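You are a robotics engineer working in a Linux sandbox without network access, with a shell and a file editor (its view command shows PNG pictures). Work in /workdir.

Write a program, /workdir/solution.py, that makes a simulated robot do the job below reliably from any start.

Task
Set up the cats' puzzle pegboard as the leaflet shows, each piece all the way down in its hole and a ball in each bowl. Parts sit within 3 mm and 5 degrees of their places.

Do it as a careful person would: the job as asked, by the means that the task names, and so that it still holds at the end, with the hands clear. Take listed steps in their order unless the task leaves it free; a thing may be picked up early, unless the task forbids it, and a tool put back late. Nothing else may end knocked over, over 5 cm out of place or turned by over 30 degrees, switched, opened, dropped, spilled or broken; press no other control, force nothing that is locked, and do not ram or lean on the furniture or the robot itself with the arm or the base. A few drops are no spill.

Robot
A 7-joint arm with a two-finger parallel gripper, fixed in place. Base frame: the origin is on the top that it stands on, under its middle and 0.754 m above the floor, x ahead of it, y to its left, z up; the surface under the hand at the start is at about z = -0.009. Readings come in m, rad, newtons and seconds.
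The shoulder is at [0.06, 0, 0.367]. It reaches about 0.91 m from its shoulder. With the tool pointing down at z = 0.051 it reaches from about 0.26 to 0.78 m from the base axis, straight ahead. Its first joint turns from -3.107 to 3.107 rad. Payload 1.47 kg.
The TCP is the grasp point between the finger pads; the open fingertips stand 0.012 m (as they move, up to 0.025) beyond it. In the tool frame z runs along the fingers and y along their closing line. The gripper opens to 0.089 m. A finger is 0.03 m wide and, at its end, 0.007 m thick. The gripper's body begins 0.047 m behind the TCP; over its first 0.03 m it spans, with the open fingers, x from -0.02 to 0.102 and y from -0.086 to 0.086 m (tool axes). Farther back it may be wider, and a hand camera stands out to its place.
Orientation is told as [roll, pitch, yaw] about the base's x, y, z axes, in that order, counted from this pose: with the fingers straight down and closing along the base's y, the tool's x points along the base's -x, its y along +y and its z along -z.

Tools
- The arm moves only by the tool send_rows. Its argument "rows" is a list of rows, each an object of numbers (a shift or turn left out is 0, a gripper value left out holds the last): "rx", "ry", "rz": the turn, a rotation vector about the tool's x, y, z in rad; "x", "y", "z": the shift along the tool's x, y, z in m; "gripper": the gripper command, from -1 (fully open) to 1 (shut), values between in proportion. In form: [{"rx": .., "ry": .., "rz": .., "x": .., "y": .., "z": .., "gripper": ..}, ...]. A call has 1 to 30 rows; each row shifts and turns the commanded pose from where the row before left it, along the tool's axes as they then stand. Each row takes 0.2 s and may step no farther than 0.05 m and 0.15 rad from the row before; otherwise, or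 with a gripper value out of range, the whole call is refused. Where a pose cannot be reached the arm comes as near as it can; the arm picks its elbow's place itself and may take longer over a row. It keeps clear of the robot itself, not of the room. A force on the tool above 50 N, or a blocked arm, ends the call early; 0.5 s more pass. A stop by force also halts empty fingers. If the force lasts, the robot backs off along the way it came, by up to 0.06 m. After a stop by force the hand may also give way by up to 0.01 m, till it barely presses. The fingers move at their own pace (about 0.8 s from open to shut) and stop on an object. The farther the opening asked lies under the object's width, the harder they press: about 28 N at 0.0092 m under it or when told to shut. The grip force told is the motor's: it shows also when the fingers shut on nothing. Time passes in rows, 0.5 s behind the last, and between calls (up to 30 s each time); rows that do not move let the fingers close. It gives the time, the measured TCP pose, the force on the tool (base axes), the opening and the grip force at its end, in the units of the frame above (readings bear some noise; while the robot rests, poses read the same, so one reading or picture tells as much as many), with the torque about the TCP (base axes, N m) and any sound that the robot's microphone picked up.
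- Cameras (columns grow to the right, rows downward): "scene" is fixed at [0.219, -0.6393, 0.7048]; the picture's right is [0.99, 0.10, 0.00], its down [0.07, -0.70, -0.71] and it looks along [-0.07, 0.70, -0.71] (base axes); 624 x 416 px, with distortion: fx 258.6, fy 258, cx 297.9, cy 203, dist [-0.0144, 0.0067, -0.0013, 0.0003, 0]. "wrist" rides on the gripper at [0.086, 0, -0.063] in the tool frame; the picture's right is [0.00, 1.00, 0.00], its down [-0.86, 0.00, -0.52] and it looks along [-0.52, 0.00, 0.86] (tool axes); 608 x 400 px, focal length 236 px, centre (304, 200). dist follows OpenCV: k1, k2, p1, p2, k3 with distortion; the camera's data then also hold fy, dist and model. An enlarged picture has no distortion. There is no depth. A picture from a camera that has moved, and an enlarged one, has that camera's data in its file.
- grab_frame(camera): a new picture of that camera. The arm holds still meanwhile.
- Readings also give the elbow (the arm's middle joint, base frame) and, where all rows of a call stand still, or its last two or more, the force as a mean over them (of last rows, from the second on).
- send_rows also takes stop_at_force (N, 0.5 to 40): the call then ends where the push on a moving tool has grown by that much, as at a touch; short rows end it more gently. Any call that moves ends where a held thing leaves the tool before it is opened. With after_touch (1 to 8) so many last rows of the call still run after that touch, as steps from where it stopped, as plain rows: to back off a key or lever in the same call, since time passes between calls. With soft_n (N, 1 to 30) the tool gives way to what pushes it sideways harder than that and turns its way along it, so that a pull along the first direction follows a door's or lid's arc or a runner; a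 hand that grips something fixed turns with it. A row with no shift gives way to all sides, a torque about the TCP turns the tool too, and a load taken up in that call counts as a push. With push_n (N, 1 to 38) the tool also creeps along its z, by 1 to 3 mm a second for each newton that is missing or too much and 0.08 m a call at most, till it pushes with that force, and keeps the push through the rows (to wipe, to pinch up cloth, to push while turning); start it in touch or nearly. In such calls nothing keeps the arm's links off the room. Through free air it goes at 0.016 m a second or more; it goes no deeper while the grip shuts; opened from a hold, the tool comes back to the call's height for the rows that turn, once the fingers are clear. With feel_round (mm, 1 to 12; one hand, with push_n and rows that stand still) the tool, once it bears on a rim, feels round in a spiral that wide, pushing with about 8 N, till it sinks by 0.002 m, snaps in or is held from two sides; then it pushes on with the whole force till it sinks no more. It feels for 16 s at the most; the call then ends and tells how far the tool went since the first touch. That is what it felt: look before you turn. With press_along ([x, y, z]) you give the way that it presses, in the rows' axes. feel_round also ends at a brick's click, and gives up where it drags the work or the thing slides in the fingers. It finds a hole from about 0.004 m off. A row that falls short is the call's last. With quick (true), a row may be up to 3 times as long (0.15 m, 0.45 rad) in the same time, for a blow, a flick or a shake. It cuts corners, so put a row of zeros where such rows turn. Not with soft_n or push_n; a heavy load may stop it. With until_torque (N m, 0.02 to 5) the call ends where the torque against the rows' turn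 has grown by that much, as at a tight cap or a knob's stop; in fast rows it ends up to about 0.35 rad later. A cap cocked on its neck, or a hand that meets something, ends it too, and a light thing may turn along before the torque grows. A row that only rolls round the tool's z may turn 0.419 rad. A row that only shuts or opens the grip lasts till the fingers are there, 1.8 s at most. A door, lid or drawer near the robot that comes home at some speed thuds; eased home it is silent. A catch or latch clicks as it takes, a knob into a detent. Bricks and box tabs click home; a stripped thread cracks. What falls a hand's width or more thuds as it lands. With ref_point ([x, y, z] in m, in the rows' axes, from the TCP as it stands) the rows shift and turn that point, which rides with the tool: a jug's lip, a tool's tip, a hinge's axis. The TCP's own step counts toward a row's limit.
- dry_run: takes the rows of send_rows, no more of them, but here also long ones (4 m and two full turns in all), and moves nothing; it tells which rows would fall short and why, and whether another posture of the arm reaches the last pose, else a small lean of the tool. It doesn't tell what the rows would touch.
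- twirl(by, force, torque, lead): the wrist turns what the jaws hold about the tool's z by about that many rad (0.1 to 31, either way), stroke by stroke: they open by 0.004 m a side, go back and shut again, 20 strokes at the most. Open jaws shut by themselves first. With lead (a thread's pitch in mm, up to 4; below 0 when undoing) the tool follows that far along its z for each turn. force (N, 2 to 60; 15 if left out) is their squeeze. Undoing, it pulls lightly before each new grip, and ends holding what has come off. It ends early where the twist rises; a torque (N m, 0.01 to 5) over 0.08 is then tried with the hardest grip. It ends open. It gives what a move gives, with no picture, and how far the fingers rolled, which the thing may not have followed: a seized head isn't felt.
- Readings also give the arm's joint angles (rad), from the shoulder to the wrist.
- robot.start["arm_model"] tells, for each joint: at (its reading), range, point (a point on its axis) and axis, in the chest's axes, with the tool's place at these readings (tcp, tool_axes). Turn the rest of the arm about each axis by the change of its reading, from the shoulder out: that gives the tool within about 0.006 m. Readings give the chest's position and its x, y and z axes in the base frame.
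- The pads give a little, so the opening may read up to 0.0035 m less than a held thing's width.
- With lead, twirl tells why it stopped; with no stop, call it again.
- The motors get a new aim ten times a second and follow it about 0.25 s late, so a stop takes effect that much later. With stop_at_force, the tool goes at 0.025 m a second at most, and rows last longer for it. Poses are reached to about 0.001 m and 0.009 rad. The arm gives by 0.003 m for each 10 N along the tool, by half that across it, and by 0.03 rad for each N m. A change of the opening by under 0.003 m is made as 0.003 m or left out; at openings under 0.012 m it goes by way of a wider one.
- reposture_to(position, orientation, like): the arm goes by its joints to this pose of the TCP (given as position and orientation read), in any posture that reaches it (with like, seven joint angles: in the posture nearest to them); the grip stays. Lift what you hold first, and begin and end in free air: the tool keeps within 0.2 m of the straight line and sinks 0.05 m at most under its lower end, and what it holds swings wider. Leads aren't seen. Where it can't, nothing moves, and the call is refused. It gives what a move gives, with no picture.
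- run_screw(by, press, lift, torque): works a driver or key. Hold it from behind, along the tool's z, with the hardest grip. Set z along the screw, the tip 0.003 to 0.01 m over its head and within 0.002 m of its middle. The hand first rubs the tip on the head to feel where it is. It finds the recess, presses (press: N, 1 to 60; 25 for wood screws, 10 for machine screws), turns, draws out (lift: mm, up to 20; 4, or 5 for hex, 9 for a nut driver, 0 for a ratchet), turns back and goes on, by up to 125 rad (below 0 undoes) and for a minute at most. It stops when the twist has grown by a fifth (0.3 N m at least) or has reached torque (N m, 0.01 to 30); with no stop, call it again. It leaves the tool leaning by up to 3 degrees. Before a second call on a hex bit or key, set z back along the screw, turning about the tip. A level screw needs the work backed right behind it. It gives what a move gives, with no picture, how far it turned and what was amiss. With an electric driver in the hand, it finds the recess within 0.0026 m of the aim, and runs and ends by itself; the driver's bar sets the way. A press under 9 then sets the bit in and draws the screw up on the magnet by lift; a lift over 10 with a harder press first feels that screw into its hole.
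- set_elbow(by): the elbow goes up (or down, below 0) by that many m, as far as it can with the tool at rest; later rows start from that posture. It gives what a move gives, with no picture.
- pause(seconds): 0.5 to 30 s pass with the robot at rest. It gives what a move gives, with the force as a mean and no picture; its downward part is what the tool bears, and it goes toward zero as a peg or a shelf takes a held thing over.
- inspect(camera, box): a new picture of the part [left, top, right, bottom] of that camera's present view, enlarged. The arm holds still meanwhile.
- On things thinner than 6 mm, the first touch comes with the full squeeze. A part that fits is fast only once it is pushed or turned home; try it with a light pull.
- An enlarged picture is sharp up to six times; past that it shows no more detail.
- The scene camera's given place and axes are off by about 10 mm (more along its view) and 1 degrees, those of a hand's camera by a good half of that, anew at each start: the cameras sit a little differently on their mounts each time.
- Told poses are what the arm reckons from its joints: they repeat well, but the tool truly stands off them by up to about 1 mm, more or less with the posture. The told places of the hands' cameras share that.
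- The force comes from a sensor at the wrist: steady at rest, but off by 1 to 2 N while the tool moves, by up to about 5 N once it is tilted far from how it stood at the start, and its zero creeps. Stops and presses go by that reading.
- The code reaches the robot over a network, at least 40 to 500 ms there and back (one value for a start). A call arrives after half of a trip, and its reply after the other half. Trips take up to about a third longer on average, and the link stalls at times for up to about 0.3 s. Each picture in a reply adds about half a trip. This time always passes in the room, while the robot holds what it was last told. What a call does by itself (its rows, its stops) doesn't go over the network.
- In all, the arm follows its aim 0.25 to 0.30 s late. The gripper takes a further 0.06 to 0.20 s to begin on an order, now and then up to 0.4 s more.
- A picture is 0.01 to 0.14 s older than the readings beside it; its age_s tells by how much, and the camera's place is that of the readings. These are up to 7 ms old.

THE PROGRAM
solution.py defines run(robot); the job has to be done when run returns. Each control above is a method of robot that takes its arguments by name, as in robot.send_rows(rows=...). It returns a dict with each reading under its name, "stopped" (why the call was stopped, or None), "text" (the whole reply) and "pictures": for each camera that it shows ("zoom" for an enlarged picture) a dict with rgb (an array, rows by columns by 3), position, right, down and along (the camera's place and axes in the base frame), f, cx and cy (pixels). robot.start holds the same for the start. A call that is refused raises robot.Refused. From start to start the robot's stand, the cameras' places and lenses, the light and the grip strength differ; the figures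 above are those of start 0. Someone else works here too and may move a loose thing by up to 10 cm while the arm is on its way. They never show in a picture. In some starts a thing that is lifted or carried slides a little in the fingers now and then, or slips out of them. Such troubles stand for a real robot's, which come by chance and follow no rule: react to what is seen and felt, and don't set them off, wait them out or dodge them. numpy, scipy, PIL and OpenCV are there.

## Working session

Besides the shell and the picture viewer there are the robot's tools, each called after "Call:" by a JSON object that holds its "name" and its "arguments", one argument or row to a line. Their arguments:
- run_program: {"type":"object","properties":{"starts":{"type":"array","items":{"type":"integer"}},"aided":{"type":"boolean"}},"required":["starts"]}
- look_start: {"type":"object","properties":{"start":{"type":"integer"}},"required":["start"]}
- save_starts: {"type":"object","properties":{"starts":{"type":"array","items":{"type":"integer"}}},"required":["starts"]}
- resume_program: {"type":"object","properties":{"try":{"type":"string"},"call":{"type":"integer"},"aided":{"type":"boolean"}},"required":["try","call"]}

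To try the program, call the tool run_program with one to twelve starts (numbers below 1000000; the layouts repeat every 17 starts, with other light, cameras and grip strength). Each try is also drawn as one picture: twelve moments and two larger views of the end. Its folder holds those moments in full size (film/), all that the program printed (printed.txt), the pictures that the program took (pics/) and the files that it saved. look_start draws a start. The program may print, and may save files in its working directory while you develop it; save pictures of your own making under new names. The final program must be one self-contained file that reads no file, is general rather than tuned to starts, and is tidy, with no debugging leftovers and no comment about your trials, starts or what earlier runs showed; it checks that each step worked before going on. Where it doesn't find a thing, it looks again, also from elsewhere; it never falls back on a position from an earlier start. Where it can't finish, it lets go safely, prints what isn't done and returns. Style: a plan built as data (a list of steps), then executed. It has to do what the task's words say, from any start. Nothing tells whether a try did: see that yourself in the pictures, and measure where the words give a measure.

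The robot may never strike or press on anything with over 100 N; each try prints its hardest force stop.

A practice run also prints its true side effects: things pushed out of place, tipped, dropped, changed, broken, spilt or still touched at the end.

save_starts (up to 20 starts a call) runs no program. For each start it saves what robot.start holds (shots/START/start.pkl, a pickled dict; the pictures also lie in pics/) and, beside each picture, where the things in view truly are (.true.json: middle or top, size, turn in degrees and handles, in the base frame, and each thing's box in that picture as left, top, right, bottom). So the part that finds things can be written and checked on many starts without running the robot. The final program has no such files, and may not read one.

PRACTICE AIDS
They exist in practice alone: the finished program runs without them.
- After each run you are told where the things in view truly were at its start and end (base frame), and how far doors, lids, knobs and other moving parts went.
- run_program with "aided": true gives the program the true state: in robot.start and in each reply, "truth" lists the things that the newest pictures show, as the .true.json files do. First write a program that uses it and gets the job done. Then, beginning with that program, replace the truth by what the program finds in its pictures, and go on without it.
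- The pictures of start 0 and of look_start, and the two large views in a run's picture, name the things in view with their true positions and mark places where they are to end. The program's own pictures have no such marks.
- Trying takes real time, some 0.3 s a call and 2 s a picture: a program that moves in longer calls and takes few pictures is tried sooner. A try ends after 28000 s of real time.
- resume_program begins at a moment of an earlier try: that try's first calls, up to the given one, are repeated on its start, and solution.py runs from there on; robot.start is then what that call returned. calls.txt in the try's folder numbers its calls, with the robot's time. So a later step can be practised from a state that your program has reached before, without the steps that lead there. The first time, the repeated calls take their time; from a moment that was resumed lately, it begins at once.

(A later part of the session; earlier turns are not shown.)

View /workdir/runs/002_start1/pics/000_scene.png

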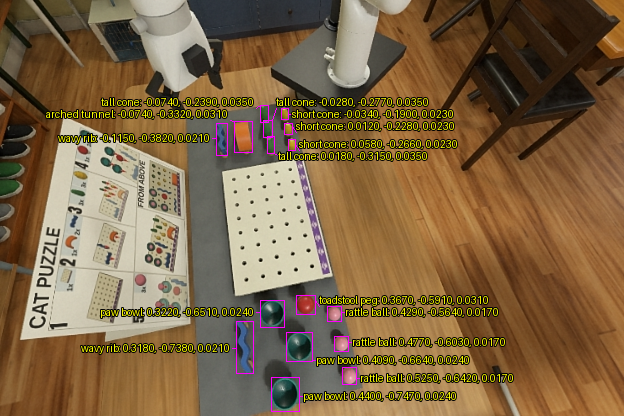

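View /workdir/runs/002_start1/pics/000_wrist.png

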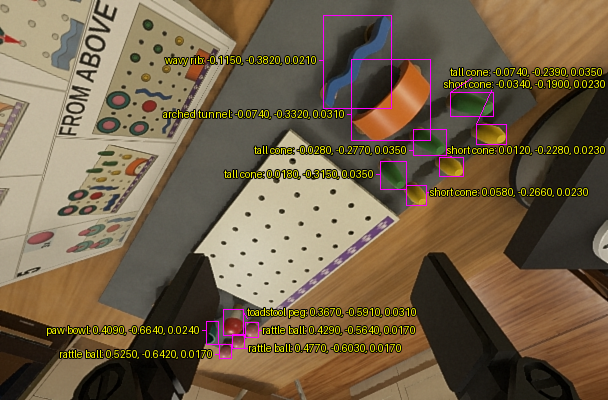

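```bash
cd /workdir; mkdir -p tmp; cat > tmp/sheet.py <<'E'
import pickle,numpy as np,cv2,json
from PIL import Image
for g in range(3):
    ims=[]
    for s in range(g*6,min(17,g*6+6)):
        d=pickle.load(open(f'shots/{s}/start.pkl','rb'))
        a=d['pictures']['scene']['rgb'].copy()
        print(s,a.shape,d['pictures']['wrist']['rgb'].shape,d['pictures']['wrist']['f'],d['pictures']['scene']['f'],d['pictures']['scene']['position'],d['position'],d['orientation'],d['pictures']['wrist'].keys())
        a=cv2.resize(a,(624,416))
        cv2.putText(a,str(s),(5,25),0,1,(255,0,0),2)
        ims.append(a)
    while len(ims)<6: ims.append(ims[0]*0)
    Image.fromarray(np.vstack([np.hstack(ims[i:i+3]) for i in (0,3)])).save(f'tmp/sheet{g}.png')
for s in range(17):
    t=json.load(open(f'shots/{s}/pics/000_scene.true.json'))
    print(s,[k for k in t], len(t['things']))
    for x in t['things']: print('   ',x['name'],x['centre'],x['size'],x['yaw'],x['tilt'],x['foot_top_z'])
E
python3 tmp/sheet.py
```

```text
0 (416, 624, 3) (400, 608, 3) 236.4 258.6 [ 0.219  -0.6393  0.7048] [0.4041, 0.226, 0.3388] [0.0, 0.0, 0.0] dict_keys(['position', 'right', 'down', 'along', 'f', 'cx', 'cy', 'age_s', 'rgb'])
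1 (416, 624, 3) (400, 608, 3) 236.4 281.9 [ 0.3959 -0.6451  0.7034] [-0.0385, -0.4352, 0.2799] [0.0, 0.0, 0.0] dict_keys(['position', 'right', 'down', 'along', 'f', 'cx', 'cy', 'age_s', 'rgb'])
2 (416, 624, 3) (400, 608, 3) 236.4 290.0 [ 0.4035 -0.6396  0.7102] [0.1966, 0.396, 0.3285] [0.0, 0.0, 0.0] dict_keys(['position', 'right', 'down', 'along', 'f', 'cx', 'cy', 'age_s', 'rgb'])
3 (416, 624, 3) (400, 608, 3) 236.4 304.5 [0.2207 0.4911 0.7045] [0.4509, -0.0151, 0.3417] [0.0, 0.0, 0.0] dict_keys(['position', 'right', 'down', 'along', 'f', 'cx', 'cy', 'age_s', 'rgb'])
4 (416, 624, 3) (400, 608, 3) 236.4 292.0 [ 0.224  -0.4912  0.5453] [0.5055, -0.1335, 0.2589] [0.0, 0.0, -0.002] dict_keys(['position', 'right', 'down', 'along', 'f', 'cx', 'cy', 'age_s', 'rgb'])
5 (416, 624, 3) (400, 608, 3) 236.4 310.4 [ 0.0574 -0.4952  0.7085] [0.4578, -0.0668, 0.3209] [0.0, 0.0, 0.0] dict_keys(['position', 'right', 'down', 'along', 'f', 'cx', 'cy', 'age_s', 'rgb'])
6 (416, 624, 3) (400, 608, 3) 236.4 236.1 [ 0.4036 -0.4932  0.7027] [0.4376, 0.1042, 0.3481] [0.0, 0.0, 0.0] dict_keys(['position', 'right', 'down', 'along', 'f', 'cx', 'cy', 'age_s', 'rgb'])
7 (416, 624, 3) (400, 608, 3) 236.4 308.1 [ 0.3952 -0.4928  0.7053] [0.45, 0.1082, 0.3168] [0.0, 0.0, 0.0] dict_keys(['position', 'right', 'down', 'along', 'f', 'cx', 'cy', 'age_s', 'rgb'])
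8 (416, 624, 3) (400, 608, 3) 236.4 310.1 [ 0.0578 -0.4996  0.7048] [0.4509, -0.1837, 0.3384] [0.002, 0.0, 0.0] dict_keys(['position', 'right', 'down', 'along', 'f', 'cx', 'cy', 'age_s', 'rgb'])
9 (416, 624, 3) (400, 608, 3) 236.4 277.3 [ 0.2262 -0.6453  0.7107] [0.4887, -0.2155, 0.2785] [0.0, 0.0, 0.0] dict_keys(['position', 'right', 'down', 'along', 'f', 'cx', 'cy', 'age_s', 'rgb'])
10 (416, 624, 3) (400, 608, 3) 236.4 277.5 [ 0.2278 -0.6417  0.5465] [0.3775, -0.174, 0.2843] [0.0, 0.0, 0.0] dict_keys(['position', 'right', 'down', 'along', 'f', 'cx', 'cy', 'age_s', 'rgb'])
11 (416, 624, 3) (400, 608, 3) 236.4 293.8 [ 0.2227 -0.498   0.7056] [0.2917, -0.2569, 0.2928] [0.0, 0.0, 0.0] dict_keys(['position', 'right', 'down', 'along', 'f', 'cx', 'cy', 'age_s', 'rgb'])
12 (416, 624, 3) (400, 608, 3) 236.4 309.5 [ 0.2162 -0.4914  0.707 ] [0.2354, 0.3841, 0.3071] [0.0, 0.0, 0.0] dict_keys(['position', 'right', 'down', 'along', 'f', 'cx', 'cy', 'age_s', 'rgb'])
13 (416, 624, 3) (400, 608, 3) 236.4 327.3 [ 0.056  -0.6444  0.5432] [0.1358, -0.4349, 0.275] [0.0, 0.0, -0.002] dict_keys(['position', 'right', 'down', 'along', 'f', 'cx', 'cy', 'age_s', 'rgb'])
14 (416, 624, 3) (400, 608, 3) 236.4 302.6 [ 0.403  -0.4922  0.7042] [0.2704, 0.3235, 0.2662] [0.0, 0.0, 0.0] dict_keys(['position', 'right', 'down', 'along', 'f', 'cx', 'cy', 'age_s', 'rgb'])
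15 (416, 624, 3) (400, 608, 3) 236.4 309.4 [ 0.2243 -0.4933  0.705 ] [0.4551, -0.0854, 0.3285] [0.0, 0.0, 0.001] dict_keys(['position', 'right', 'down', 'along', 'f', 'cx', 'cy', 'age_s', 'rgb'])
16 (416, 624, 3) (400, 608, 3) 236.4 246.3 [ 0.2228 -0.6405  0.5493] [0.4394, -0.1457, 0.3095] [0.0, 0.0, 0.0] dict_keys(['position', 'right', 'down', 'along', 'f', 'cx', 'cy', 'age_s', 'rgb'])
0 ['time_s', 'things'] 16
    wavy rib [0.549, 0.052, 0.019] [0.1, 0.02, 0.04] -132.0 0 [-0.001, 0.039]
    wavy rib [0.176, -0.367, 0.019] [0.1, 0.02, 0.04] -132.0 0 [-0.001, 0.039]
    short cone [0.067, -0.189, 0.021] [0.022, 0.022, 0.044] -132.0 0 [-0.001, 0.043]
    short cone [0.027, -0.234, 0.021] [0.022, 0.022, 0.044] -132.0 0 [-0.001, 0.043]
    short cone [-0.013, -0.278, 0.021] [0.022, 0.022, 0.044] -132.0 0 [-0.001, 0.043]
    paw bowl [0.462, 0.059, 0.022] [0.054, 0.054, 0.046] -132.0 0 [-0.001, 0.045]
    paw bowl [0.479, 0.146, 0.022] [0.054, 0.054, 0.046] -132.0 0 [-0.001, 0.045]
    paw bowl [0.563, 0.173, 0.022] [0.054, 0.054, 0.046] -132.0 0 [-0.001, 0.045]
    arched tunnel [0.127, -0.323, 0.029] [0.092, 0.04, 0.06] -132.0 0 [-0.001, 0.059]
    tall cone [0.114, -0.231, 0.033] [0.022, 0.022, 0.068] -132.0 0 [-0.001, 0.067]
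    tall cone [0.074, -0.275, 0.033] [0.022, 0.022, 0.068] -132.0 0 [-0.001, 0.067]
    tall cone [0.034, -0.32, 0.033] [0.022, 0.022, 0.068] -132.0 0 [-0.001, 0.067]
    toadstool peg [0.404, 0.107, 0.029] [0.04, 0.04, 0.06] -132.0 0 [-0.001, 0.059]
    rattle ball [0.379, 0.169, 0.016] [0.03, 0.03, 0.03] -132.0 0 [0.001, 0.031]
    rattle ball [0.42, 0.216, 0.016] [0.03, 0.03, 0.03] -132.0 0 [0.001, 0.031]
    rattle ball [0.461, 0.262, 0.016] [0.03, 0.03, 0.03] -132.0 0 [0.001, 0.031]
1 ['time_s', 'things'] 16
    wavy rib [0.318, -0.738, 0.021] [0.1, 0.02, 0.04] 141.0 0 [0.001, 0.041]
    wavy rib [-0.115, -0.382, 0.021] [0.1, 0.02, 0.04] 141.0 0 [0.001, 0.041]
    short cone [0.058, -0.266, 0.023] [0.022, 0.022, 0.044] 141.0 0 [0.001, 0.045]
    short cone [0.012, -0.228, 0.023] [0.022, 0.022, 0.044] 141.0 0 [0.001, 0.045]
    short cone [-0.034, -0.19, 0.023] [0.022, 0.022, 0.044] 141.0 0 [0.001, 0.045]
    paw bowl [0.322, -0.651, 0.024] [0.054, 0.054, 0.046] 141.0 0 [0.001, 0.047]
    paw bowl [0.409, -0.664, 0.024] [0.054, 0.054, 0.046] 141.0 0 [0.001, 0.047]
    paw bowl [0.44, -0.747, 0.024] [0.054, 0.054, 0.046] 141.0 0 [0.001, 0.047]
    arched tunnel [-0.074, -0.332, 0.031] [0.092, 0.04, 0.06] 141.0 0 [0.001, 0.061]
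    tall cone [0.018, -0.315, 0.035] [0.022, 0.022, 0.068] 141.0 0 [0.001, 0.069]
    tall cone [-0.028, -0.277, 0.035] [0.022, 0.022, 0.068] 141.0 0 [0.001, 0.069]
    tall cone [-0.074, -0.239, 0.035] [0.022, 0.022, 0.068] 141.0 0 [0.001, 0.069]
    toadstool peg [0.367, -0.591, 0.031] [0.04, 0.04, 0.06] 141.0 0 [0.001, 0.061]
    rattle ball [0.429, -0.564, 0.017] [0.03, 0.03, 0.03] 141.0 0 [0.002, 0.032]
    rattle ball [0.477, -0.603, 0.017] [0.03, 0.03, 0.03] 141.0 0 [0.002, 0.032]
    rattle ball [0.525, -0.642, 0.017] [0.03, 0.03, 0.03] 141.0 0 [0.002, 0.032]
2 ['time_s', 'things'] 16
    wavy rib [0.407, 0.359, 0.025] [0.1, 0.02, 0.04] -94.0 0 [0.005, 0.045]
    wavy rib [0.368, -0.199, 0.025] [0.1, 0.02, 0.04] -94.0 0 [0.005, 0.045]
    short cone [0.172, -0.126, 0.027] [0.022, 0.022, 0.044] -94.0 0 [0.005, 0.049]
    short cone [0.168, -0.186, 0.027] [0.022, 0.022, 0.044] -94.0 0 [0.005, 0.049]
    short cone [0.164, -0.245, 0.027] [0.022, 0.022, 0.044] -94.0 0 [0.005, 0.049]
    paw bowl [0.333, 0.312, 0.028] [0.054, 0.054, 0.046] -94.0 0 [0.005, 0.051]
    paw bowl [0.293, 0.391, 0.028] [0.054, 0.054, 0.046] -94.0 0 [0.005, 0.051]
    paw bowl [0.344, 0.464, 0.028] [0.054, 0.054, 0.046] -94.0 0 [0.005, 0.051]
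    arched tunnel [0.303, -0.195, 0.035] [0.092, 0.04, 0.06] -94.0 0 [0.005, 0.065]
    tall cone [0.235, -0.13, 0.039] [0.022, 0.022, 0.068] -94.0 0 [0.005, 0.073]
    tall cone [0.231, -0.19, 0.039] [0.022, 0.022, 0.068] -94.0 0 [0.005, 0.073]
    tall cone [0.227, -0.25, 0.039] [0.022, 0.022, 0.068] -94.0 0 [0.005, 0.073]
    toadstool peg [0.258, 0.314, 0.035] [0.04, 0.04, 0.06] -94.0 0 [0.005, 0.065]
    rattle ball [0.2, 0.348, 0.021] [0.03, 0.03, 0.03] -94.0 0 [0.006, 0.036]
    rattle ball [0.205, 0.41, 0.021] [0.03, 0.03, 0.03] -94.0 0 [0.006, 0.036]
    rattle ball [0.209, 0.472, 0.021] [0.03, 0.03, 0.03] -94.0 0 [0.006, 0.036]
3 ['time_s', 'things'] 16
    wavy rib [0.383, 0.281, 0.021] [0.1, 0.02, 0.04] -91.0 0 [0.001, 0.041]
    wavy rib [0.376, -0.279, 0.021] [0.1, 0.02, 0.04] -91.0 0 [0.001, 0.041]
    short cone [0.177, -0.216, 0.023] [0.022, 0.022, 0.044] -91.0 0 [0.001, 0.045]
    short cone [0.176, -0.276, 0.023] [0.022, 0.022, 0.044] -91.0 0 [0.001, 0.045]
    short cone [0.175, -0.336, 0.023] [0.022, 0.022, 0.044] -91.0 0 [0.001, 0.045]
    paw bowl [0.312, 0.23, 0.024] [0.054, 0.054, 0.046] -91.0 0 [0.001, 0.047]
    paw bowl [0.268, 0.307, 0.024] [0.054, 0.054, 0.046] -91.0 0 [0.001, 0.047]
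    paw bowl [0.314, 0.382, 0.024] [0.054, 0.054, 0.046] -91.0 0 [0.001, 0.047]
    arched tunnel [0.311, -0.278, 0.031] [0.092, 0.04, 0.06] -91.0 0 [0.001, 0.061]
    tall cone [0.24, -0.217, 0.035] [0.022, 0.022, 0.068] -91.0 0 [0.001, 0.069]
    tall cone [0.239, -0.277, 0.035] [0.022, 0.022, 0.068] -91.0 0 [0.001, 0.069]
    tall cone [0.238, -0.337, 0.035] [0.022, 0.022, 0.068] -91.0 0 [0.001, 0.069]
    toadstool peg [0.237, 0.228, 0.031] [0.04, 0.04, 0.06] -91.0 0 [0.001, 0.061]
    rattle ball [0.178, 0.259, 0.017] [0.03, 0.03, 0.03] -91.0 0 [0.002, 0.032]
    rattle ball [0.179, 0.321, 0.017] [0.03, 0.03, 0.03] -91.0 0 [0.002, 0.032]
    rattle ball [0.179, 0.383, 0.017] [0.03, 0.03, 0.03] -91.0 0 [0.002, 0.032]
4 ['time_s', 'things'] 16
    wavy rib [0.742, -0.389, 0.021] [0.1, 0.02, 0.04] 175.0 0 [0.001, 0.041]
    wavy rib [0.184, -0.34, 0.021] [0.1, 0.02, 0.04] 175.0 0 [0.001, 0.041]
    short cone [0.262, -0.146, 0.023] [0.022, 0.022, 0.044] 175.0 0 [0.001, 0.045]
    short cone [0.202, -0.14, 0.023] [0.022, 0.022, 0.044] 175.0 0 [0.001, 0.045]
    short cone [0.142, -0.135, 0.023] [0.022, 0.022, 0.044] 175.0 0 [0.001, 0.045]
    paw bowl [0.696, -0.314, 0.024] [0.054, 0.054, 0.046] 175.0 0 [0.001, 0.047]
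    paw bowl [0.776, -0.276, 0.024] [0.054, 0.054, 0.046] 175.0 0 [0.001, 0.047]
    paw bowl [0.848, -0.328, 0.024] [0.054, 0.054, 0.046] 175.0 0 [0.001, 0.047]
    arched tunnel [0.19, -0.275, 0.031] [0.092, 0.04, 0.06] 175.0 0 [0.001, 0.061]
    tall cone [0.256, -0.208, 0.035] [0.022, 0.022, 0.068] 175.0 0 [0.001, 0.069]
    tall cone [0.196, -0.203, 0.035] [0.022, 0.022, 0.068] 175.0 0 [0.001, 0.069]
    tall cone [0.136, -0.198, 0.035] [0.022, 0.022, 0.068] 175.0 0 [0.001, 0.069]
    toadstool peg [0.7, -0.239, 0.031] [0.04, 0.04, 0.06] 175.0 0 [0.001, 0.061]
    rattle ball [0.735, -0.182, 0.017] [0.03, 0.03, 0.03] 175.0 0 [0.002, 0.032]
    rattle ball [0.797, -0.188, 0.017] [0.03, 0.03, 0.03] 175.0 0 [0.002, 0.032]
    rattle ball [0.859, -0.193, 0.017] [0.03, 0.03, 0.03] 175.0 0 [0.002, 0.032]
5 ['time_s', 'things'] 16
    wavy rib [0.669, -0.428, 0.025] [0.1, 0.02, 0.04] 176.0 0 [0.005, 0.045]
    wavy rib [0.111, -0.388, 0.025] [0.1, 0.02, 0.04] 176.0 0 [0.005, 0.045]
    short cone [0.184, -0.193, 0.027] [0.022, 0.022, 0.044] 176.0 0 [0.005, 0.049]
    short cone [0.125, -0.189, 0.027] [0.022, 0.022, 0.044] 176.0 0 [0.005, 0.049]
    short cone [0.065, -0.184, 0.027] [0.022, 0.022, 0.044] 176.0 0 [0.005, 0.049]
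    paw bowl [0.622, -0.354, 0.028] [0.054, 0.054, 0.046] 176.0 0 [0.005, 0.051]
    paw bowl [0.701, -0.315, 0.028] [0.054, 0.054, 0.046] 176.0 0 [0.005, 0.051]
    paw bowl [0.774, -0.365, 0.028] [0.054, 0.054, 0.046] 176.0 0 [0.005, 0.051]
    arched tunnel [0.115, -0.323, 0.035] [0.092, 0.04, 0.06] 176.0 0 [0.005, 0.065]
    tall cone [0.18, -0.256, 0.039] [0.022, 0.022, 0.068] 176.0 0 [0.005, 0.073]
    tall cone [0.12, -0.252, 0.039] [0.022, 0.022, 0.068] 176.0 0 [0.005, 0.073]
    tall cone [0.06, -0.247, 0.039] [0.022, 0.022, 0.068] 176.0 0 [0.005, 0.073]
    toadstool peg [0.624, -0.279, 0.035] [0.04, 0.04, 0.06] 176.0 0 [0.005, 0.065]
    rattle ball [0.659, -0.221, 0.021] [0.03, 0.03, 0.03] 176.0 0 [0.006, 0.036]
    rattle ball [0.72, -0.226, 0.021] [0.03, 0.03, 0.03] 176.0 0 [0.006, 0.036]
    rattle ball [0.782, -0.23, 0.021] [0.03, 0.03, 0.03] 176.0 0 [0.006, 0.036]
6 ['time_s', 'things'] 16
    wavy rib [0.477, 0.042, 0.02] [0.1, 0.02, 0.04] -123.0 0 [0.0, 0.04]
    wavy rib [0.169, -0.425, 0.02] [0.1, 0.02, 0.04] -123.0 0 [0.0, 0.04]
    short cone [0.035, -0.265, 0.022] [0.022, 0.022, 0.044] -123.0 0 [0.0, 0.044]
    short cone [0.002, -0.315, 0.022] [0.022, 0.022, 0.044] -123.0 0 [0.0, 0.044]
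    short cone [-0.031, -0.365, 0.022] [0.022, 0.022, 0.044] -123.0 0 [0.0, 0.044]
    paw bowl [0.39, 0.037, 0.023] [0.054, 0.054, 0.046] -123.0 0 [0.0, 0.046]
    paw bowl [0.395, 0.126, 0.023] [0.054, 0.054, 0.046] -123.0 0 [0.0, 0.046]
    paw bowl [0.474, 0.164, 0.023] [0.054, 0.054, 0.046] -123.0 0 [0.0, 0.046]
    arched tunnel [0.115, -0.389, 0.03] [0.092, 0.04, 0.06] -123.0 0 [0.0, 0.06]
    tall cone [0.088, -0.3, 0.034] [0.022, 0.022, 0.068] -123.0 0 [0.0, 0.068]
    tall cone [0.055, -0.35, 0.034] [0.022, 0.022, 0.068] -123.0 0 [0.0, 0.068]
    tall cone [0.022, -0.4, 0.034] [0.022, 0.022, 0.068] -123.0 0 [0.0, 0.068]
    toadstool peg [0.326, 0.076, 0.03] [0.04, 0.04, 0.06] -123.0 0 [0.0, 0.06]
    rattle ball [0.292, 0.134, 0.016] [0.03, 0.03, 0.03] -123.0 0 [0.001, 0.031]
    rattle ball [0.327, 0.186, 0.016] [0.03, 0.03, 0.03] -123.0 0 [0.001, 0.031]
    rattle ball [0.361, 0.238, 0.016] [0.03, 0.03, 0.03] -123.0 0 [0.001, 0.031]
7 ['time_s', 'things'] 16
    wavy rib [0.41, 0.097, 0.022] [0.1, 0.02, 0.04] -104.0 0 [0.002, 0.042]
    wavy rib [0.272, -0.446, 0.022] [0.1, 0.02, 0.04] -104.0 0 [0.002, 0.042]
    short cone [0.093, -0.339, 0.024] [0.022, 0.022, 0.044] -104.0 0 [0.002, 0.046]
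    short cone [0.078, -0.397, 0.024] [0.022, 0.022, 0.044] -104.0 0 [0.002, 0.046]
    short cone [0.063, -0.455, 0.024] [0.022, 0.022, 0.044] -104.0 0 [0.002, 0.046]
    paw bowl [0.329, 0.063, 0.025] [0.054, 0.054, 0.046] -104.0 0 [0.002, 0.048]
    paw bowl [0.304, 0.148, 0.025] [0.054, 0.054, 0.046] -104.0 0 [0.002, 0.048]
    paw bowl [0.367, 0.211, 0.025] [0.054, 0.054, 0.046] -104.0 0 [0.002, 0.048]
    arched tunnel [0.209, -0.43, 0.032] [0.092, 0.04, 0.06] -104.0 0 [0.002, 0.062]
    tall cone [0.154, -0.354, 0.036] [0.022, 0.022, 0.068] -104.0 0 [0.002, 0.07]
    tall cone [0.139, -0.412, 0.036] [0.022, 0.022, 0.068] -104.0 0 [0.002, 0.07]
    tall cone [0.124, -0.471, 0.036] [0.022, 0.022, 0.068] -104.0 0 [0.002, 0.07]
    toadstool peg [0.256, 0.079, 0.032] [0.04, 0.04, 0.06] -104.0 0 [0.002, 0.062]
    rattle ball [0.205, 0.123, 0.018] [0.03, 0.03, 0.03] -104.0 0 [0.003, 0.033]
    rattle ball [0.22, 0.183, 0.018] [0.03, 0.03, 0.03] -104.0 0 [0.003, 0.033]
    rattle ball [0.236, 0.243, 0.018] [0.03, 0.03, 0.03] -104.0 0 [0.003, 0.033]
8 ['time_s', 'things'] 16
    wavy rib [0.687, -0.458, 0.022] [0.1, 0.02, 0.04] 172.0 0 [0.002, 0.042]
    wavy rib [0.133, -0.377, 0.022] [0.1, 0.02, 0.04] 172.0 0 [0.002, 0.042]
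    short cone [0.221, -0.188, 0.024] [0.022, 0.022, 0.044] 172.0 0 [0.002, 0.046]
    short cone [0.162, -0.179, 0.024] [0.022, 0.022, 0.044] 172.0 0 [0.002, 0.046]
    short cone [0.103, -0.17, 0.024] [0.022, 0.022, 0.044] 172.0 0 [0.002, 0.046]
    paw bowl [0.646, -0.381, 0.025] [0.054, 0.054, 0.046] 172.0 0 [0.002, 0.048]
    paw bowl [0.727, -0.348, 0.025] [0.054, 0.054, 0.046] 172.0 0 [0.002, 0.048]
    paw bowl [0.796, -0.403, 0.025] [0.054, 0.054, 0.046] 172.0 0 [0.002, 0.048]
    arched tunnel [0.142, -0.313, 0.032] [0.092, 0.04, 0.06] 172.0 0 [0.002, 0.062]
    tall cone [0.212, -0.25, 0.036] [0.022, 0.022, 0.068] 172.0 0 [0.002, 0.07]
    tall cone [0.153, -0.241, 0.036] [0.022, 0.022, 0.068] 172.0 0 [0.002, 0.07]
    tall cone [0.093, -0.233, 0.036] [0.022, 0.022, 0.068] 172.0 0 [0.002, 0.07]
    toadstool peg [0.654, -0.307, 0.032] [0.04, 0.04, 0.06] 172.0 0 [0.002, 0.062]
    rattle ball [0.692, -0.252, 0.018] [0.03, 0.03, 0.03] 172.0 0 [0.003, 0.033]
    rattle ball [0.753, -0.261, 0.018] [0.03, 0.03, 0.03] 172.0 0 [0.003, 0.033]
    rattle ball [0.815, -0.27, 0.018] [0.03, 0.03, 0.03] 172.0 0 [0.003, 0.033]
9 ['time_s', 'things'] 16
    wavy rib [0.476, 0.029, 0.028] [0.1, 0.02, 0.04] -124.0 0 [0.008, 0.048]
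    wavy rib [0.164, -0.436, 0.028] [0.1, 0.02, 0.04] -124.0 0 [0.008, 0.048]
    short cone [0.031, -0.274, 0.03] [0.022, 0.022, 0.044] -124.0 0 [0.008, 0.052]
    short cone [-0.002, -0.324, 0.03] [0.022, 0.022, 0.044] -124.0 0 [0.008, 0.052]
    short cone [-0.035, -0.374, 0.03] [0.022, 0.022, 0.044] -124.0 0 [0.008, 0.052]
    paw bowl [0.389, 0.025, 0.031] [0.054, 0.054, 0.046] -124.0 0 [0.008, 0.054]
    paw bowl [0.394, 0.113, 0.031] [0.054, 0.054, 0.046] -124.0 0 [0.008, 0.054]
    paw bowl [0.474, 0.151, 0.031] [0.054, 0.054, 0.046] -124.0 0 [0.008, 0.054]
    arched tunnel [0.11, -0.399, 0.038] [0.092, 0.04, 0.06] -124.0 0 [0.008, 0.068]
    tall cone [0.084, -0.309, 0.042] [0.022, 0.022, 0.068] -124.0 0 [0.008, 0.076]
    tall cone [0.05, -0.359, 0.042] [0.022, 0.022, 0.068] -124.0 0 [0.008, 0.076]
    tall cone [0.017, -0.409, 0.042] [0.022, 0.022, 0.068] -124.0 0 [0.008, 0.076]
    toadstool peg [0.325, 0.065, 0.038] [0.04, 0.04, 0.06] -124.0 0 [0.008, 0.068]
    rattle ball [0.292, 0.123, 0.024] [0.03, 0.03, 0.03] -124.0 0 [0.009, 0.039]
    rattle ball [0.327, 0.174, 0.024] [0.03, 0.03, 0.03] -124.0 0 [0.009, 0.039]
    rattle ball [0.361, 0.226, 0.024] [0.03, 0.03, 0.03] -124.0 0 [0.009, 0.039]
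10 ['time_s', 'things'] 16
    wavy rib [0.355, 0.215, 0.02] [0.1, 0.02, 0.04] -86.0 0 [0.0, 0.04]
    wavy rib [0.392, -0.344, 0.02] [0.1, 0.02, 0.04] -86.0 0 [0.0, 0.04]
    short cone [0.188, -0.297, 0.022] [0.022, 0.022, 0.044] -86.0 0 [0.0, 0.044]
    short cone [0.192, -0.357, 0.022] [0.022, 0.022, 0.044] -86.0 0 [0.0, 0.044]
    short cone [0.196, -0.417, 0.022] [0.022, 0.022, 0.044] -86.0 0 [0.0, 0.044]
    paw bowl [0.289, 0.158, 0.023] [0.054, 0.054, 0.046] -86.0 0 [0.0, 0.046]
    paw bowl [0.239, 0.231, 0.023] [0.054, 0.054, 0.046] -86.0 0 [0.0, 0.046]
    paw bowl [0.279, 0.31, 0.023] [0.054, 0.054, 0.046] -86.0 0 [0.0, 0.046]
    arched tunnel [0.327, -0.348, 0.03] [0.092, 0.04, 0.06] -86.0 0 [0.0, 0.06]
    tall cone [0.251, -0.293, 0.034] [0.022, 0.022, 0.068] -86.0 0 [0.0, 0.068]
    tall cone [0.255, -0.353, 0.034] [0.022, 0.022, 0.068] -86.0 0 [0.0, 0.068]
    tall cone [0.259, -0.413, 0.034] [0.022, 0.022, 0.068] -86.0 0 [0.0, 0.068]
    toadstool peg [0.214, 0.15, 0.03] [0.04, 0.04, 0.06] -86.0 0 [0.0, 0.06]
    rattle ball [0.152, 0.176, 0.017] [0.03, 0.03, 0.03] -86.0 0 [0.002, 0.032]
    rattle ball [0.148, 0.238, 0.017] [0.03, 0.03, 0.03] -86.0 0 [0.002, 0.032]
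    rattle ball [0.144, 0.3, 0.017] [0.03, 0.03, 0.03] -86.0 0 [0.002, 0.032]
11 ['time_s', 'things'] 16
    wavy rib [0.689, -0.46, 0.024] [0.1, 0.02, 0.04] 169.0 0 [0.004, 0.044]
    wavy rib [0.139, -0.356, 0.024] [0.1, 0.02, 0.04] 169.0 0 [0.004, 0.044]
    short cone [0.235, -0.17, 0.026] [0.022, 0.022, 0.044] 169.0 0 [0.004, 0.048]
    short cone [0.176, -0.159, 0.026] [0.022, 0.022, 0.044] 169.0 0 [0.004, 0.048]
    short cone [0.117, -0.148, 0.026] [0.022, 0.022, 0.044] 169.0 0 [0.004, 0.048]
    paw bowl [0.651, -0.381, 0.027] [0.054, 0.054, 0.046] 169.0 0 [0.004, 0.05]
    paw bowl [0.734, -0.351, 0.027] [0.054, 0.054, 0.046] 169.0 0 [0.004, 0.05]
    paw bowl [0.8, -0.41, 0.027] [0.054, 0.054, 0.046] 169.0 0 [0.004, 0.05]
    arched tunnel [0.151, -0.292, 0.034] [0.092, 0.04, 0.06] 169.0 0 [0.004, 0.064]
    tall cone [0.223, -0.232, 0.038] [0.022, 0.022, 0.068] 169.0 0 [0.004, 0.072]
    tall cone [0.164, -0.221, 0.038] [0.022, 0.022, 0.068] 169.0 0 [0.004, 0.072]
    tall cone [0.105, -0.21, 0.038] [0.022, 0.022, 0.068] 169.0 0 [0.004, 0.072]
    toadstool peg [0.662, -0.307, 0.034] [0.04, 0.04, 0.06] 169.0 0 [0.004, 0.064]
    rattle ball [0.702, -0.254, 0.02] [0.03, 0.03, 0.03] 169.0 0 [0.005, 0.035]
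    rattle ball [0.763, -0.265, 0.02] [0.03, 0.03, 0.03] 169.0 0 [0.005, 0.035]
    rattle ball [0.824, -0.277, 0.02] [0.03, 0.03, 0.03] 169.0 0 [0.005, 0.035]
12 ['time_s', 'things'] 16
    wavy rib [0.408, 0.253, 0.023] [0.1, 0.02, 0.04] -97.0 0 [0.003, 0.043]
    wavy rib [0.34, -0.303, 0.023] [0.1, 0.02, 0.04] -97.0 0 [0.003, 0.043]
    short cone [0.149, -0.219, 0.025] [0.022, 0.022, 0.044] -97.0 0 [0.003, 0.047]
    short cone [0.142, -0.279, 0.025] [0.022, 0.022, 0.044] -97.0 0 [0.003, 0.047]
    short cone [0.135, -0.339, 0.025] [0.022, 0.022, 0.044] -97.0 0 [0.003, 0.047]
    paw bowl [0.332, 0.21, 0.026] [0.054, 0.054, 0.046] -97.0 0 [0.003, 0.049]
    paw bowl [0.296, 0.291, 0.026] [0.054, 0.054, 0.046] -97.0 0 [0.003, 0.049]
    paw bowl [0.35, 0.361, 0.026] [0.054, 0.054, 0.046] -97.0 0 [0.003, 0.049]
    arched tunnel [0.276, -0.295, 0.033] [0.092, 0.04, 0.06] -97.0 0 [0.003, 0.063]
    tall cone [0.212, -0.227, 0.037] [0.022, 0.022, 0.068] -97.0 0 [0.003, 0.071]
    tall cone [0.204, -0.287, 0.037] [0.022, 0.022, 0.068] -97.0 0 [0.003, 0.071]
    tall cone [0.197, -0.346, 0.037] [0.022, 0.022, 0.068] -97.0 0 [0.003, 0.071]
    toadstool peg [0.257, 0.216, 0.033] [0.04, 0.04, 0.06] -97.0 0 [0.003, 0.063]
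    rattle ball [0.201, 0.253, 0.019] [0.03, 0.03, 0.03] -97.0 0 [0.004, 0.034]
    rattle ball [0.209, 0.314, 0.019] [0.03, 0.03, 0.03] -97.0 0 [0.004, 0.034]
    rattle ball [0.216, 0.376, 0.019] [0.03, 0.03, 0.03] -97.0 0 [0.004, 0.034]
13 ['time_s', 'things'] 16
    wavy rib [0.415, -0.669, 0.02] [0.1, 0.02, 0.04] 150.0 0 [0.0, 0.04]
    wavy rib [-0.069, -0.387, 0.02] [0.1, 0.02, 0.04] 150.0 0 [0.0, 0.04]
    short cone [0.083, -0.244, 0.022] [0.022, 0.022, 0.044] 150.0 0 [0.0, 0.044]
    short cone [0.032, -0.214, 0.022] [0.022, 0.022, 0.044] 150.0 0 [0.0, 0.044]
    short cone [-0.02, -0.184, 0.022] [0.022, 0.022, 0.044] 150.0 0 [0.0, 0.044]
    paw bowl [0.405, -0.582, 0.023] [0.054, 0.054, 0.046] 150.0 0 [0.0, 0.046]
    paw bowl [0.493, -0.581, 0.023] [0.054, 0.054, 0.046] 150.0 0 [0.0, 0.046]
    paw bowl [0.536, -0.659, 0.023] [0.054, 0.054, 0.046] 150.0 0 [0.0, 0.046]
    arched tunnel [-0.036, -0.33, 0.03] [0.092, 0.04, 0.06] 150.0 0 [0.0, 0.06]
    tall cone [0.052, -0.298, 0.034] [0.022, 0.022, 0.068] 150.0 0 [0.0, 0.068]
    tall cone [0.0, -0.268, 0.034] [0.022, 0.022, 0.068] 150.0 0 [0.0, 0.068]
    tall cone [-0.052, -0.238, 0.034] [0.022, 0.022, 0.068] 150.0 0 [0.0, 0.068]
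    toadstool peg [0.44, -0.516, 0.03] [0.04, 0.04, 0.06] 150.0 0 [0.0, 0.06]
    rattle ball [0.496, -0.479, 0.016] [0.03, 0.03, 0.03] 150.0 0 [0.001, 0.031]
    rattle ball [0.55, -0.51, 0.016] [0.03, 0.03, 0.03] 150.0 0 [0.001, 0.031]
    rattle ball [0.603, -0.541, 0.016] [0.03, 0.03, 0.03] 150.0 0 [0.001, 0.031]
14 ['time_s', 'things'] 16
    wavy rib [0.428, 0.208, 0.021] [0.1, 0.02, 0.04] -102.0 0 [0.001, 0.041]
    wavy rib [0.311, -0.339, 0.021] [0.1, 0.02, 0.04] -102.0 0 [0.001, 0.041]
    short cone [0.128, -0.239, 0.023] [0.022, 0.022, 0.044] -102.0 0 [0.001, 0.045]
    short cone [0.116, -0.297, 0.023] [0.022, 0.022, 0.044] -102.0 0 [0.001, 0.045]
    short cone [0.103, -0.356, 0.023] [0.022, 0.022, 0.044] -102.0 0 [0.001, 0.045]
    paw bowl [0.349, 0.172, 0.024] [0.054, 0.054, 0.046] -102.0 0 [0.001, 0.047]
    paw bowl [0.321, 0.256, 0.024] [0.054, 0.054, 0.046] -102.0 0 [0.001, 0.047]
    paw bowl [0.381, 0.321, 0.024] [0.054, 0.054, 0.046] -102.0 0 [0.001, 0.047]
    arched tunnel [0.248, -0.326, 0.031] [0.092, 0.04, 0.06] -102.0 0 [0.001, 0.061]
    tall cone [0.19, -0.252, 0.035] [0.022, 0.022, 0.068] -102.0 0 [0.001, 0.069]
    tall cone [0.177, -0.311, 0.035] [0.022, 0.022, 0.068] -102.0 0 [0.001, 0.069]
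    tall cone [0.165, -0.369, 0.035] [0.022, 0.022, 0.068] -102.0 0 [0.001, 0.069]
    toadstool peg [0.275, 0.185, 0.031] [0.04, 0.04, 0.06] -102.0 0 [0.001, 0.061]
    rattle ball [0.223, 0.227, 0.017] [0.03, 0.03, 0.03] -102.0 0 [0.002, 0.032]
    rattle ball [0.236, 0.287, 0.017] [0.03, 0.03, 0.03] -102.0 0 [0.002, 0.032]
    rattle ball [0.249, 0.348, 0.017] [0.03, 0.03, 0.03] -102.0 0 [0.002, 0.032]
15 ['time_s', 'things'] 16
    wavy rib [0.563, -0.029, 0.022] [0.1, 0.02, 0.04] -140.0 0 [0.002, 0.042]
    wavy rib [0.132, -0.386, 0.022] [0.1, 0.02, 0.04] -140.0 0 [0.002, 0.042]
    short cone [0.05, -0.194, 0.024] [0.022, 0.022, 0.044] -140.0 0 [0.002, 0.046]
    short cone [0.004, -0.232, 0.024] [0.022, 0.022, 0.044] -140.0 0 [0.002, 0.046]
    short cone [-0.042, -0.27, 0.024] [0.022, 0.022, 0.044] -140.0 0 [0.002, 0.046]
    paw bowl [0.478, -0.008, 0.025] [0.054, 0.054, 0.046] -140.0 0 [0.002, 0.048]
    paw bowl [0.508, 0.075, 0.025] [0.054, 0.054, 0.046] -140.0 0 [0.002, 0.048]
    paw bowl [0.595, 0.089, 0.025] [0.054, 0.054, 0.046] -140.0 0 [0.002, 0.048]
    arched tunnel [0.09, -0.336, 0.032] [0.092, 0.04, 0.06] -140.0 0 [0.002, 0.062]
    tall cone [0.09, -0.242, 0.036] [0.022, 0.022, 0.068] -140.0 0 [0.002, 0.07]
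    tall cone [0.044, -0.281, 0.036] [0.022, 0.022, 0.068] -140.0 0 [0.002, 0.07]
    tall cone [-0.002, -0.319, 0.036] [0.022, 0.022, 0.068] -140.0 0 [0.002, 0.07]
    toadstool peg [0.428, 0.047, 0.032] [0.04, 0.04, 0.06] -140.0 0 [0.002, 0.062]
    rattle ball [0.413, 0.113, 0.018] [0.03, 0.03, 0.03] -140.0 0 [0.003, 0.033]
    rattle ball [0.461, 0.152, 0.018] [0.03, 0.03, 0.03] -140.0 0 [0.003, 0.033]
    rattle ball [0.508, 0.192, 0.018] [0.03, 0.03, 0.03] -140.0 0 [0.003, 0.033]
16 ['time_s', 'things'] 16
    wavy rib [0.427, -0.687, 0.025] [0.1, 0.02, 0.04] 149.0 0 [0.005, 0.045]
    wavy rib [-0.054, -0.4, 0.025] [0.1, 0.02, 0.04] 149.0 0 [0.005, 0.045]
    short cone [0.099, -0.259, 0.027] [0.022, 0.022, 0.044] 149.0 0 [0.005, 0.049]
    short cone [0.048, -0.228, 0.027] [0.022, 0.022, 0.044] 149.0 0 [0.005, 0.049]
    short cone [-0.004, -0.197, 0.027] [0.022, 0.022, 0.044] 149.0 0 [0.005, 0.049]
    paw bowl [0.418, -0.6, 0.028] [0.054, 0.054, 0.046] 149.0 0 [0.005, 0.051]
    paw bowl [0.506, -0.6, 0.028] [0.054, 0.054, 0.046] 149.0 0 [0.005, 0.051]
    paw bowl [0.548, -0.678, 0.028] [0.054, 0.054, 0.046] 149.0 0 [0.005, 0.051]
    arched tunnel [-0.021, -0.344, 0.035] [0.092, 0.04, 0.06] 149.0 0 [0.005, 0.065]
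    tall cone [0.067, -0.313, 0.039] [0.022, 0.022, 0.068] 149.0 0 [0.005, 0.073]
    tall cone [0.016, -0.282, 0.039] [0.022, 0.022, 0.068] 149.0 0 [0.005, 0.073]
    tall cone [-0.036, -0.252, 0.039] [0.022, 0.022, 0.068] 149.0 0 [0.005, 0.073]
    toadstool peg [0.454, -0.534, 0.035] [0.04, 0.04, 0.06] 149.0 0 [0.005, 0.065]
    rattle ball [0.51, -0.498, 0.021] [0.03, 0.03, 0.03] 149.0 0 [0.006, 0.036]
    rattle ball [0.563, -0.529, 0.021] [0.03, 0.03, 0.03] 149.0 0 [0.006, 0.036]
    rattle ball [0.617, -0.561, 0.021] [0.03, 0.03, 0.03] 149.0 0 [0.006, 0.036]
```

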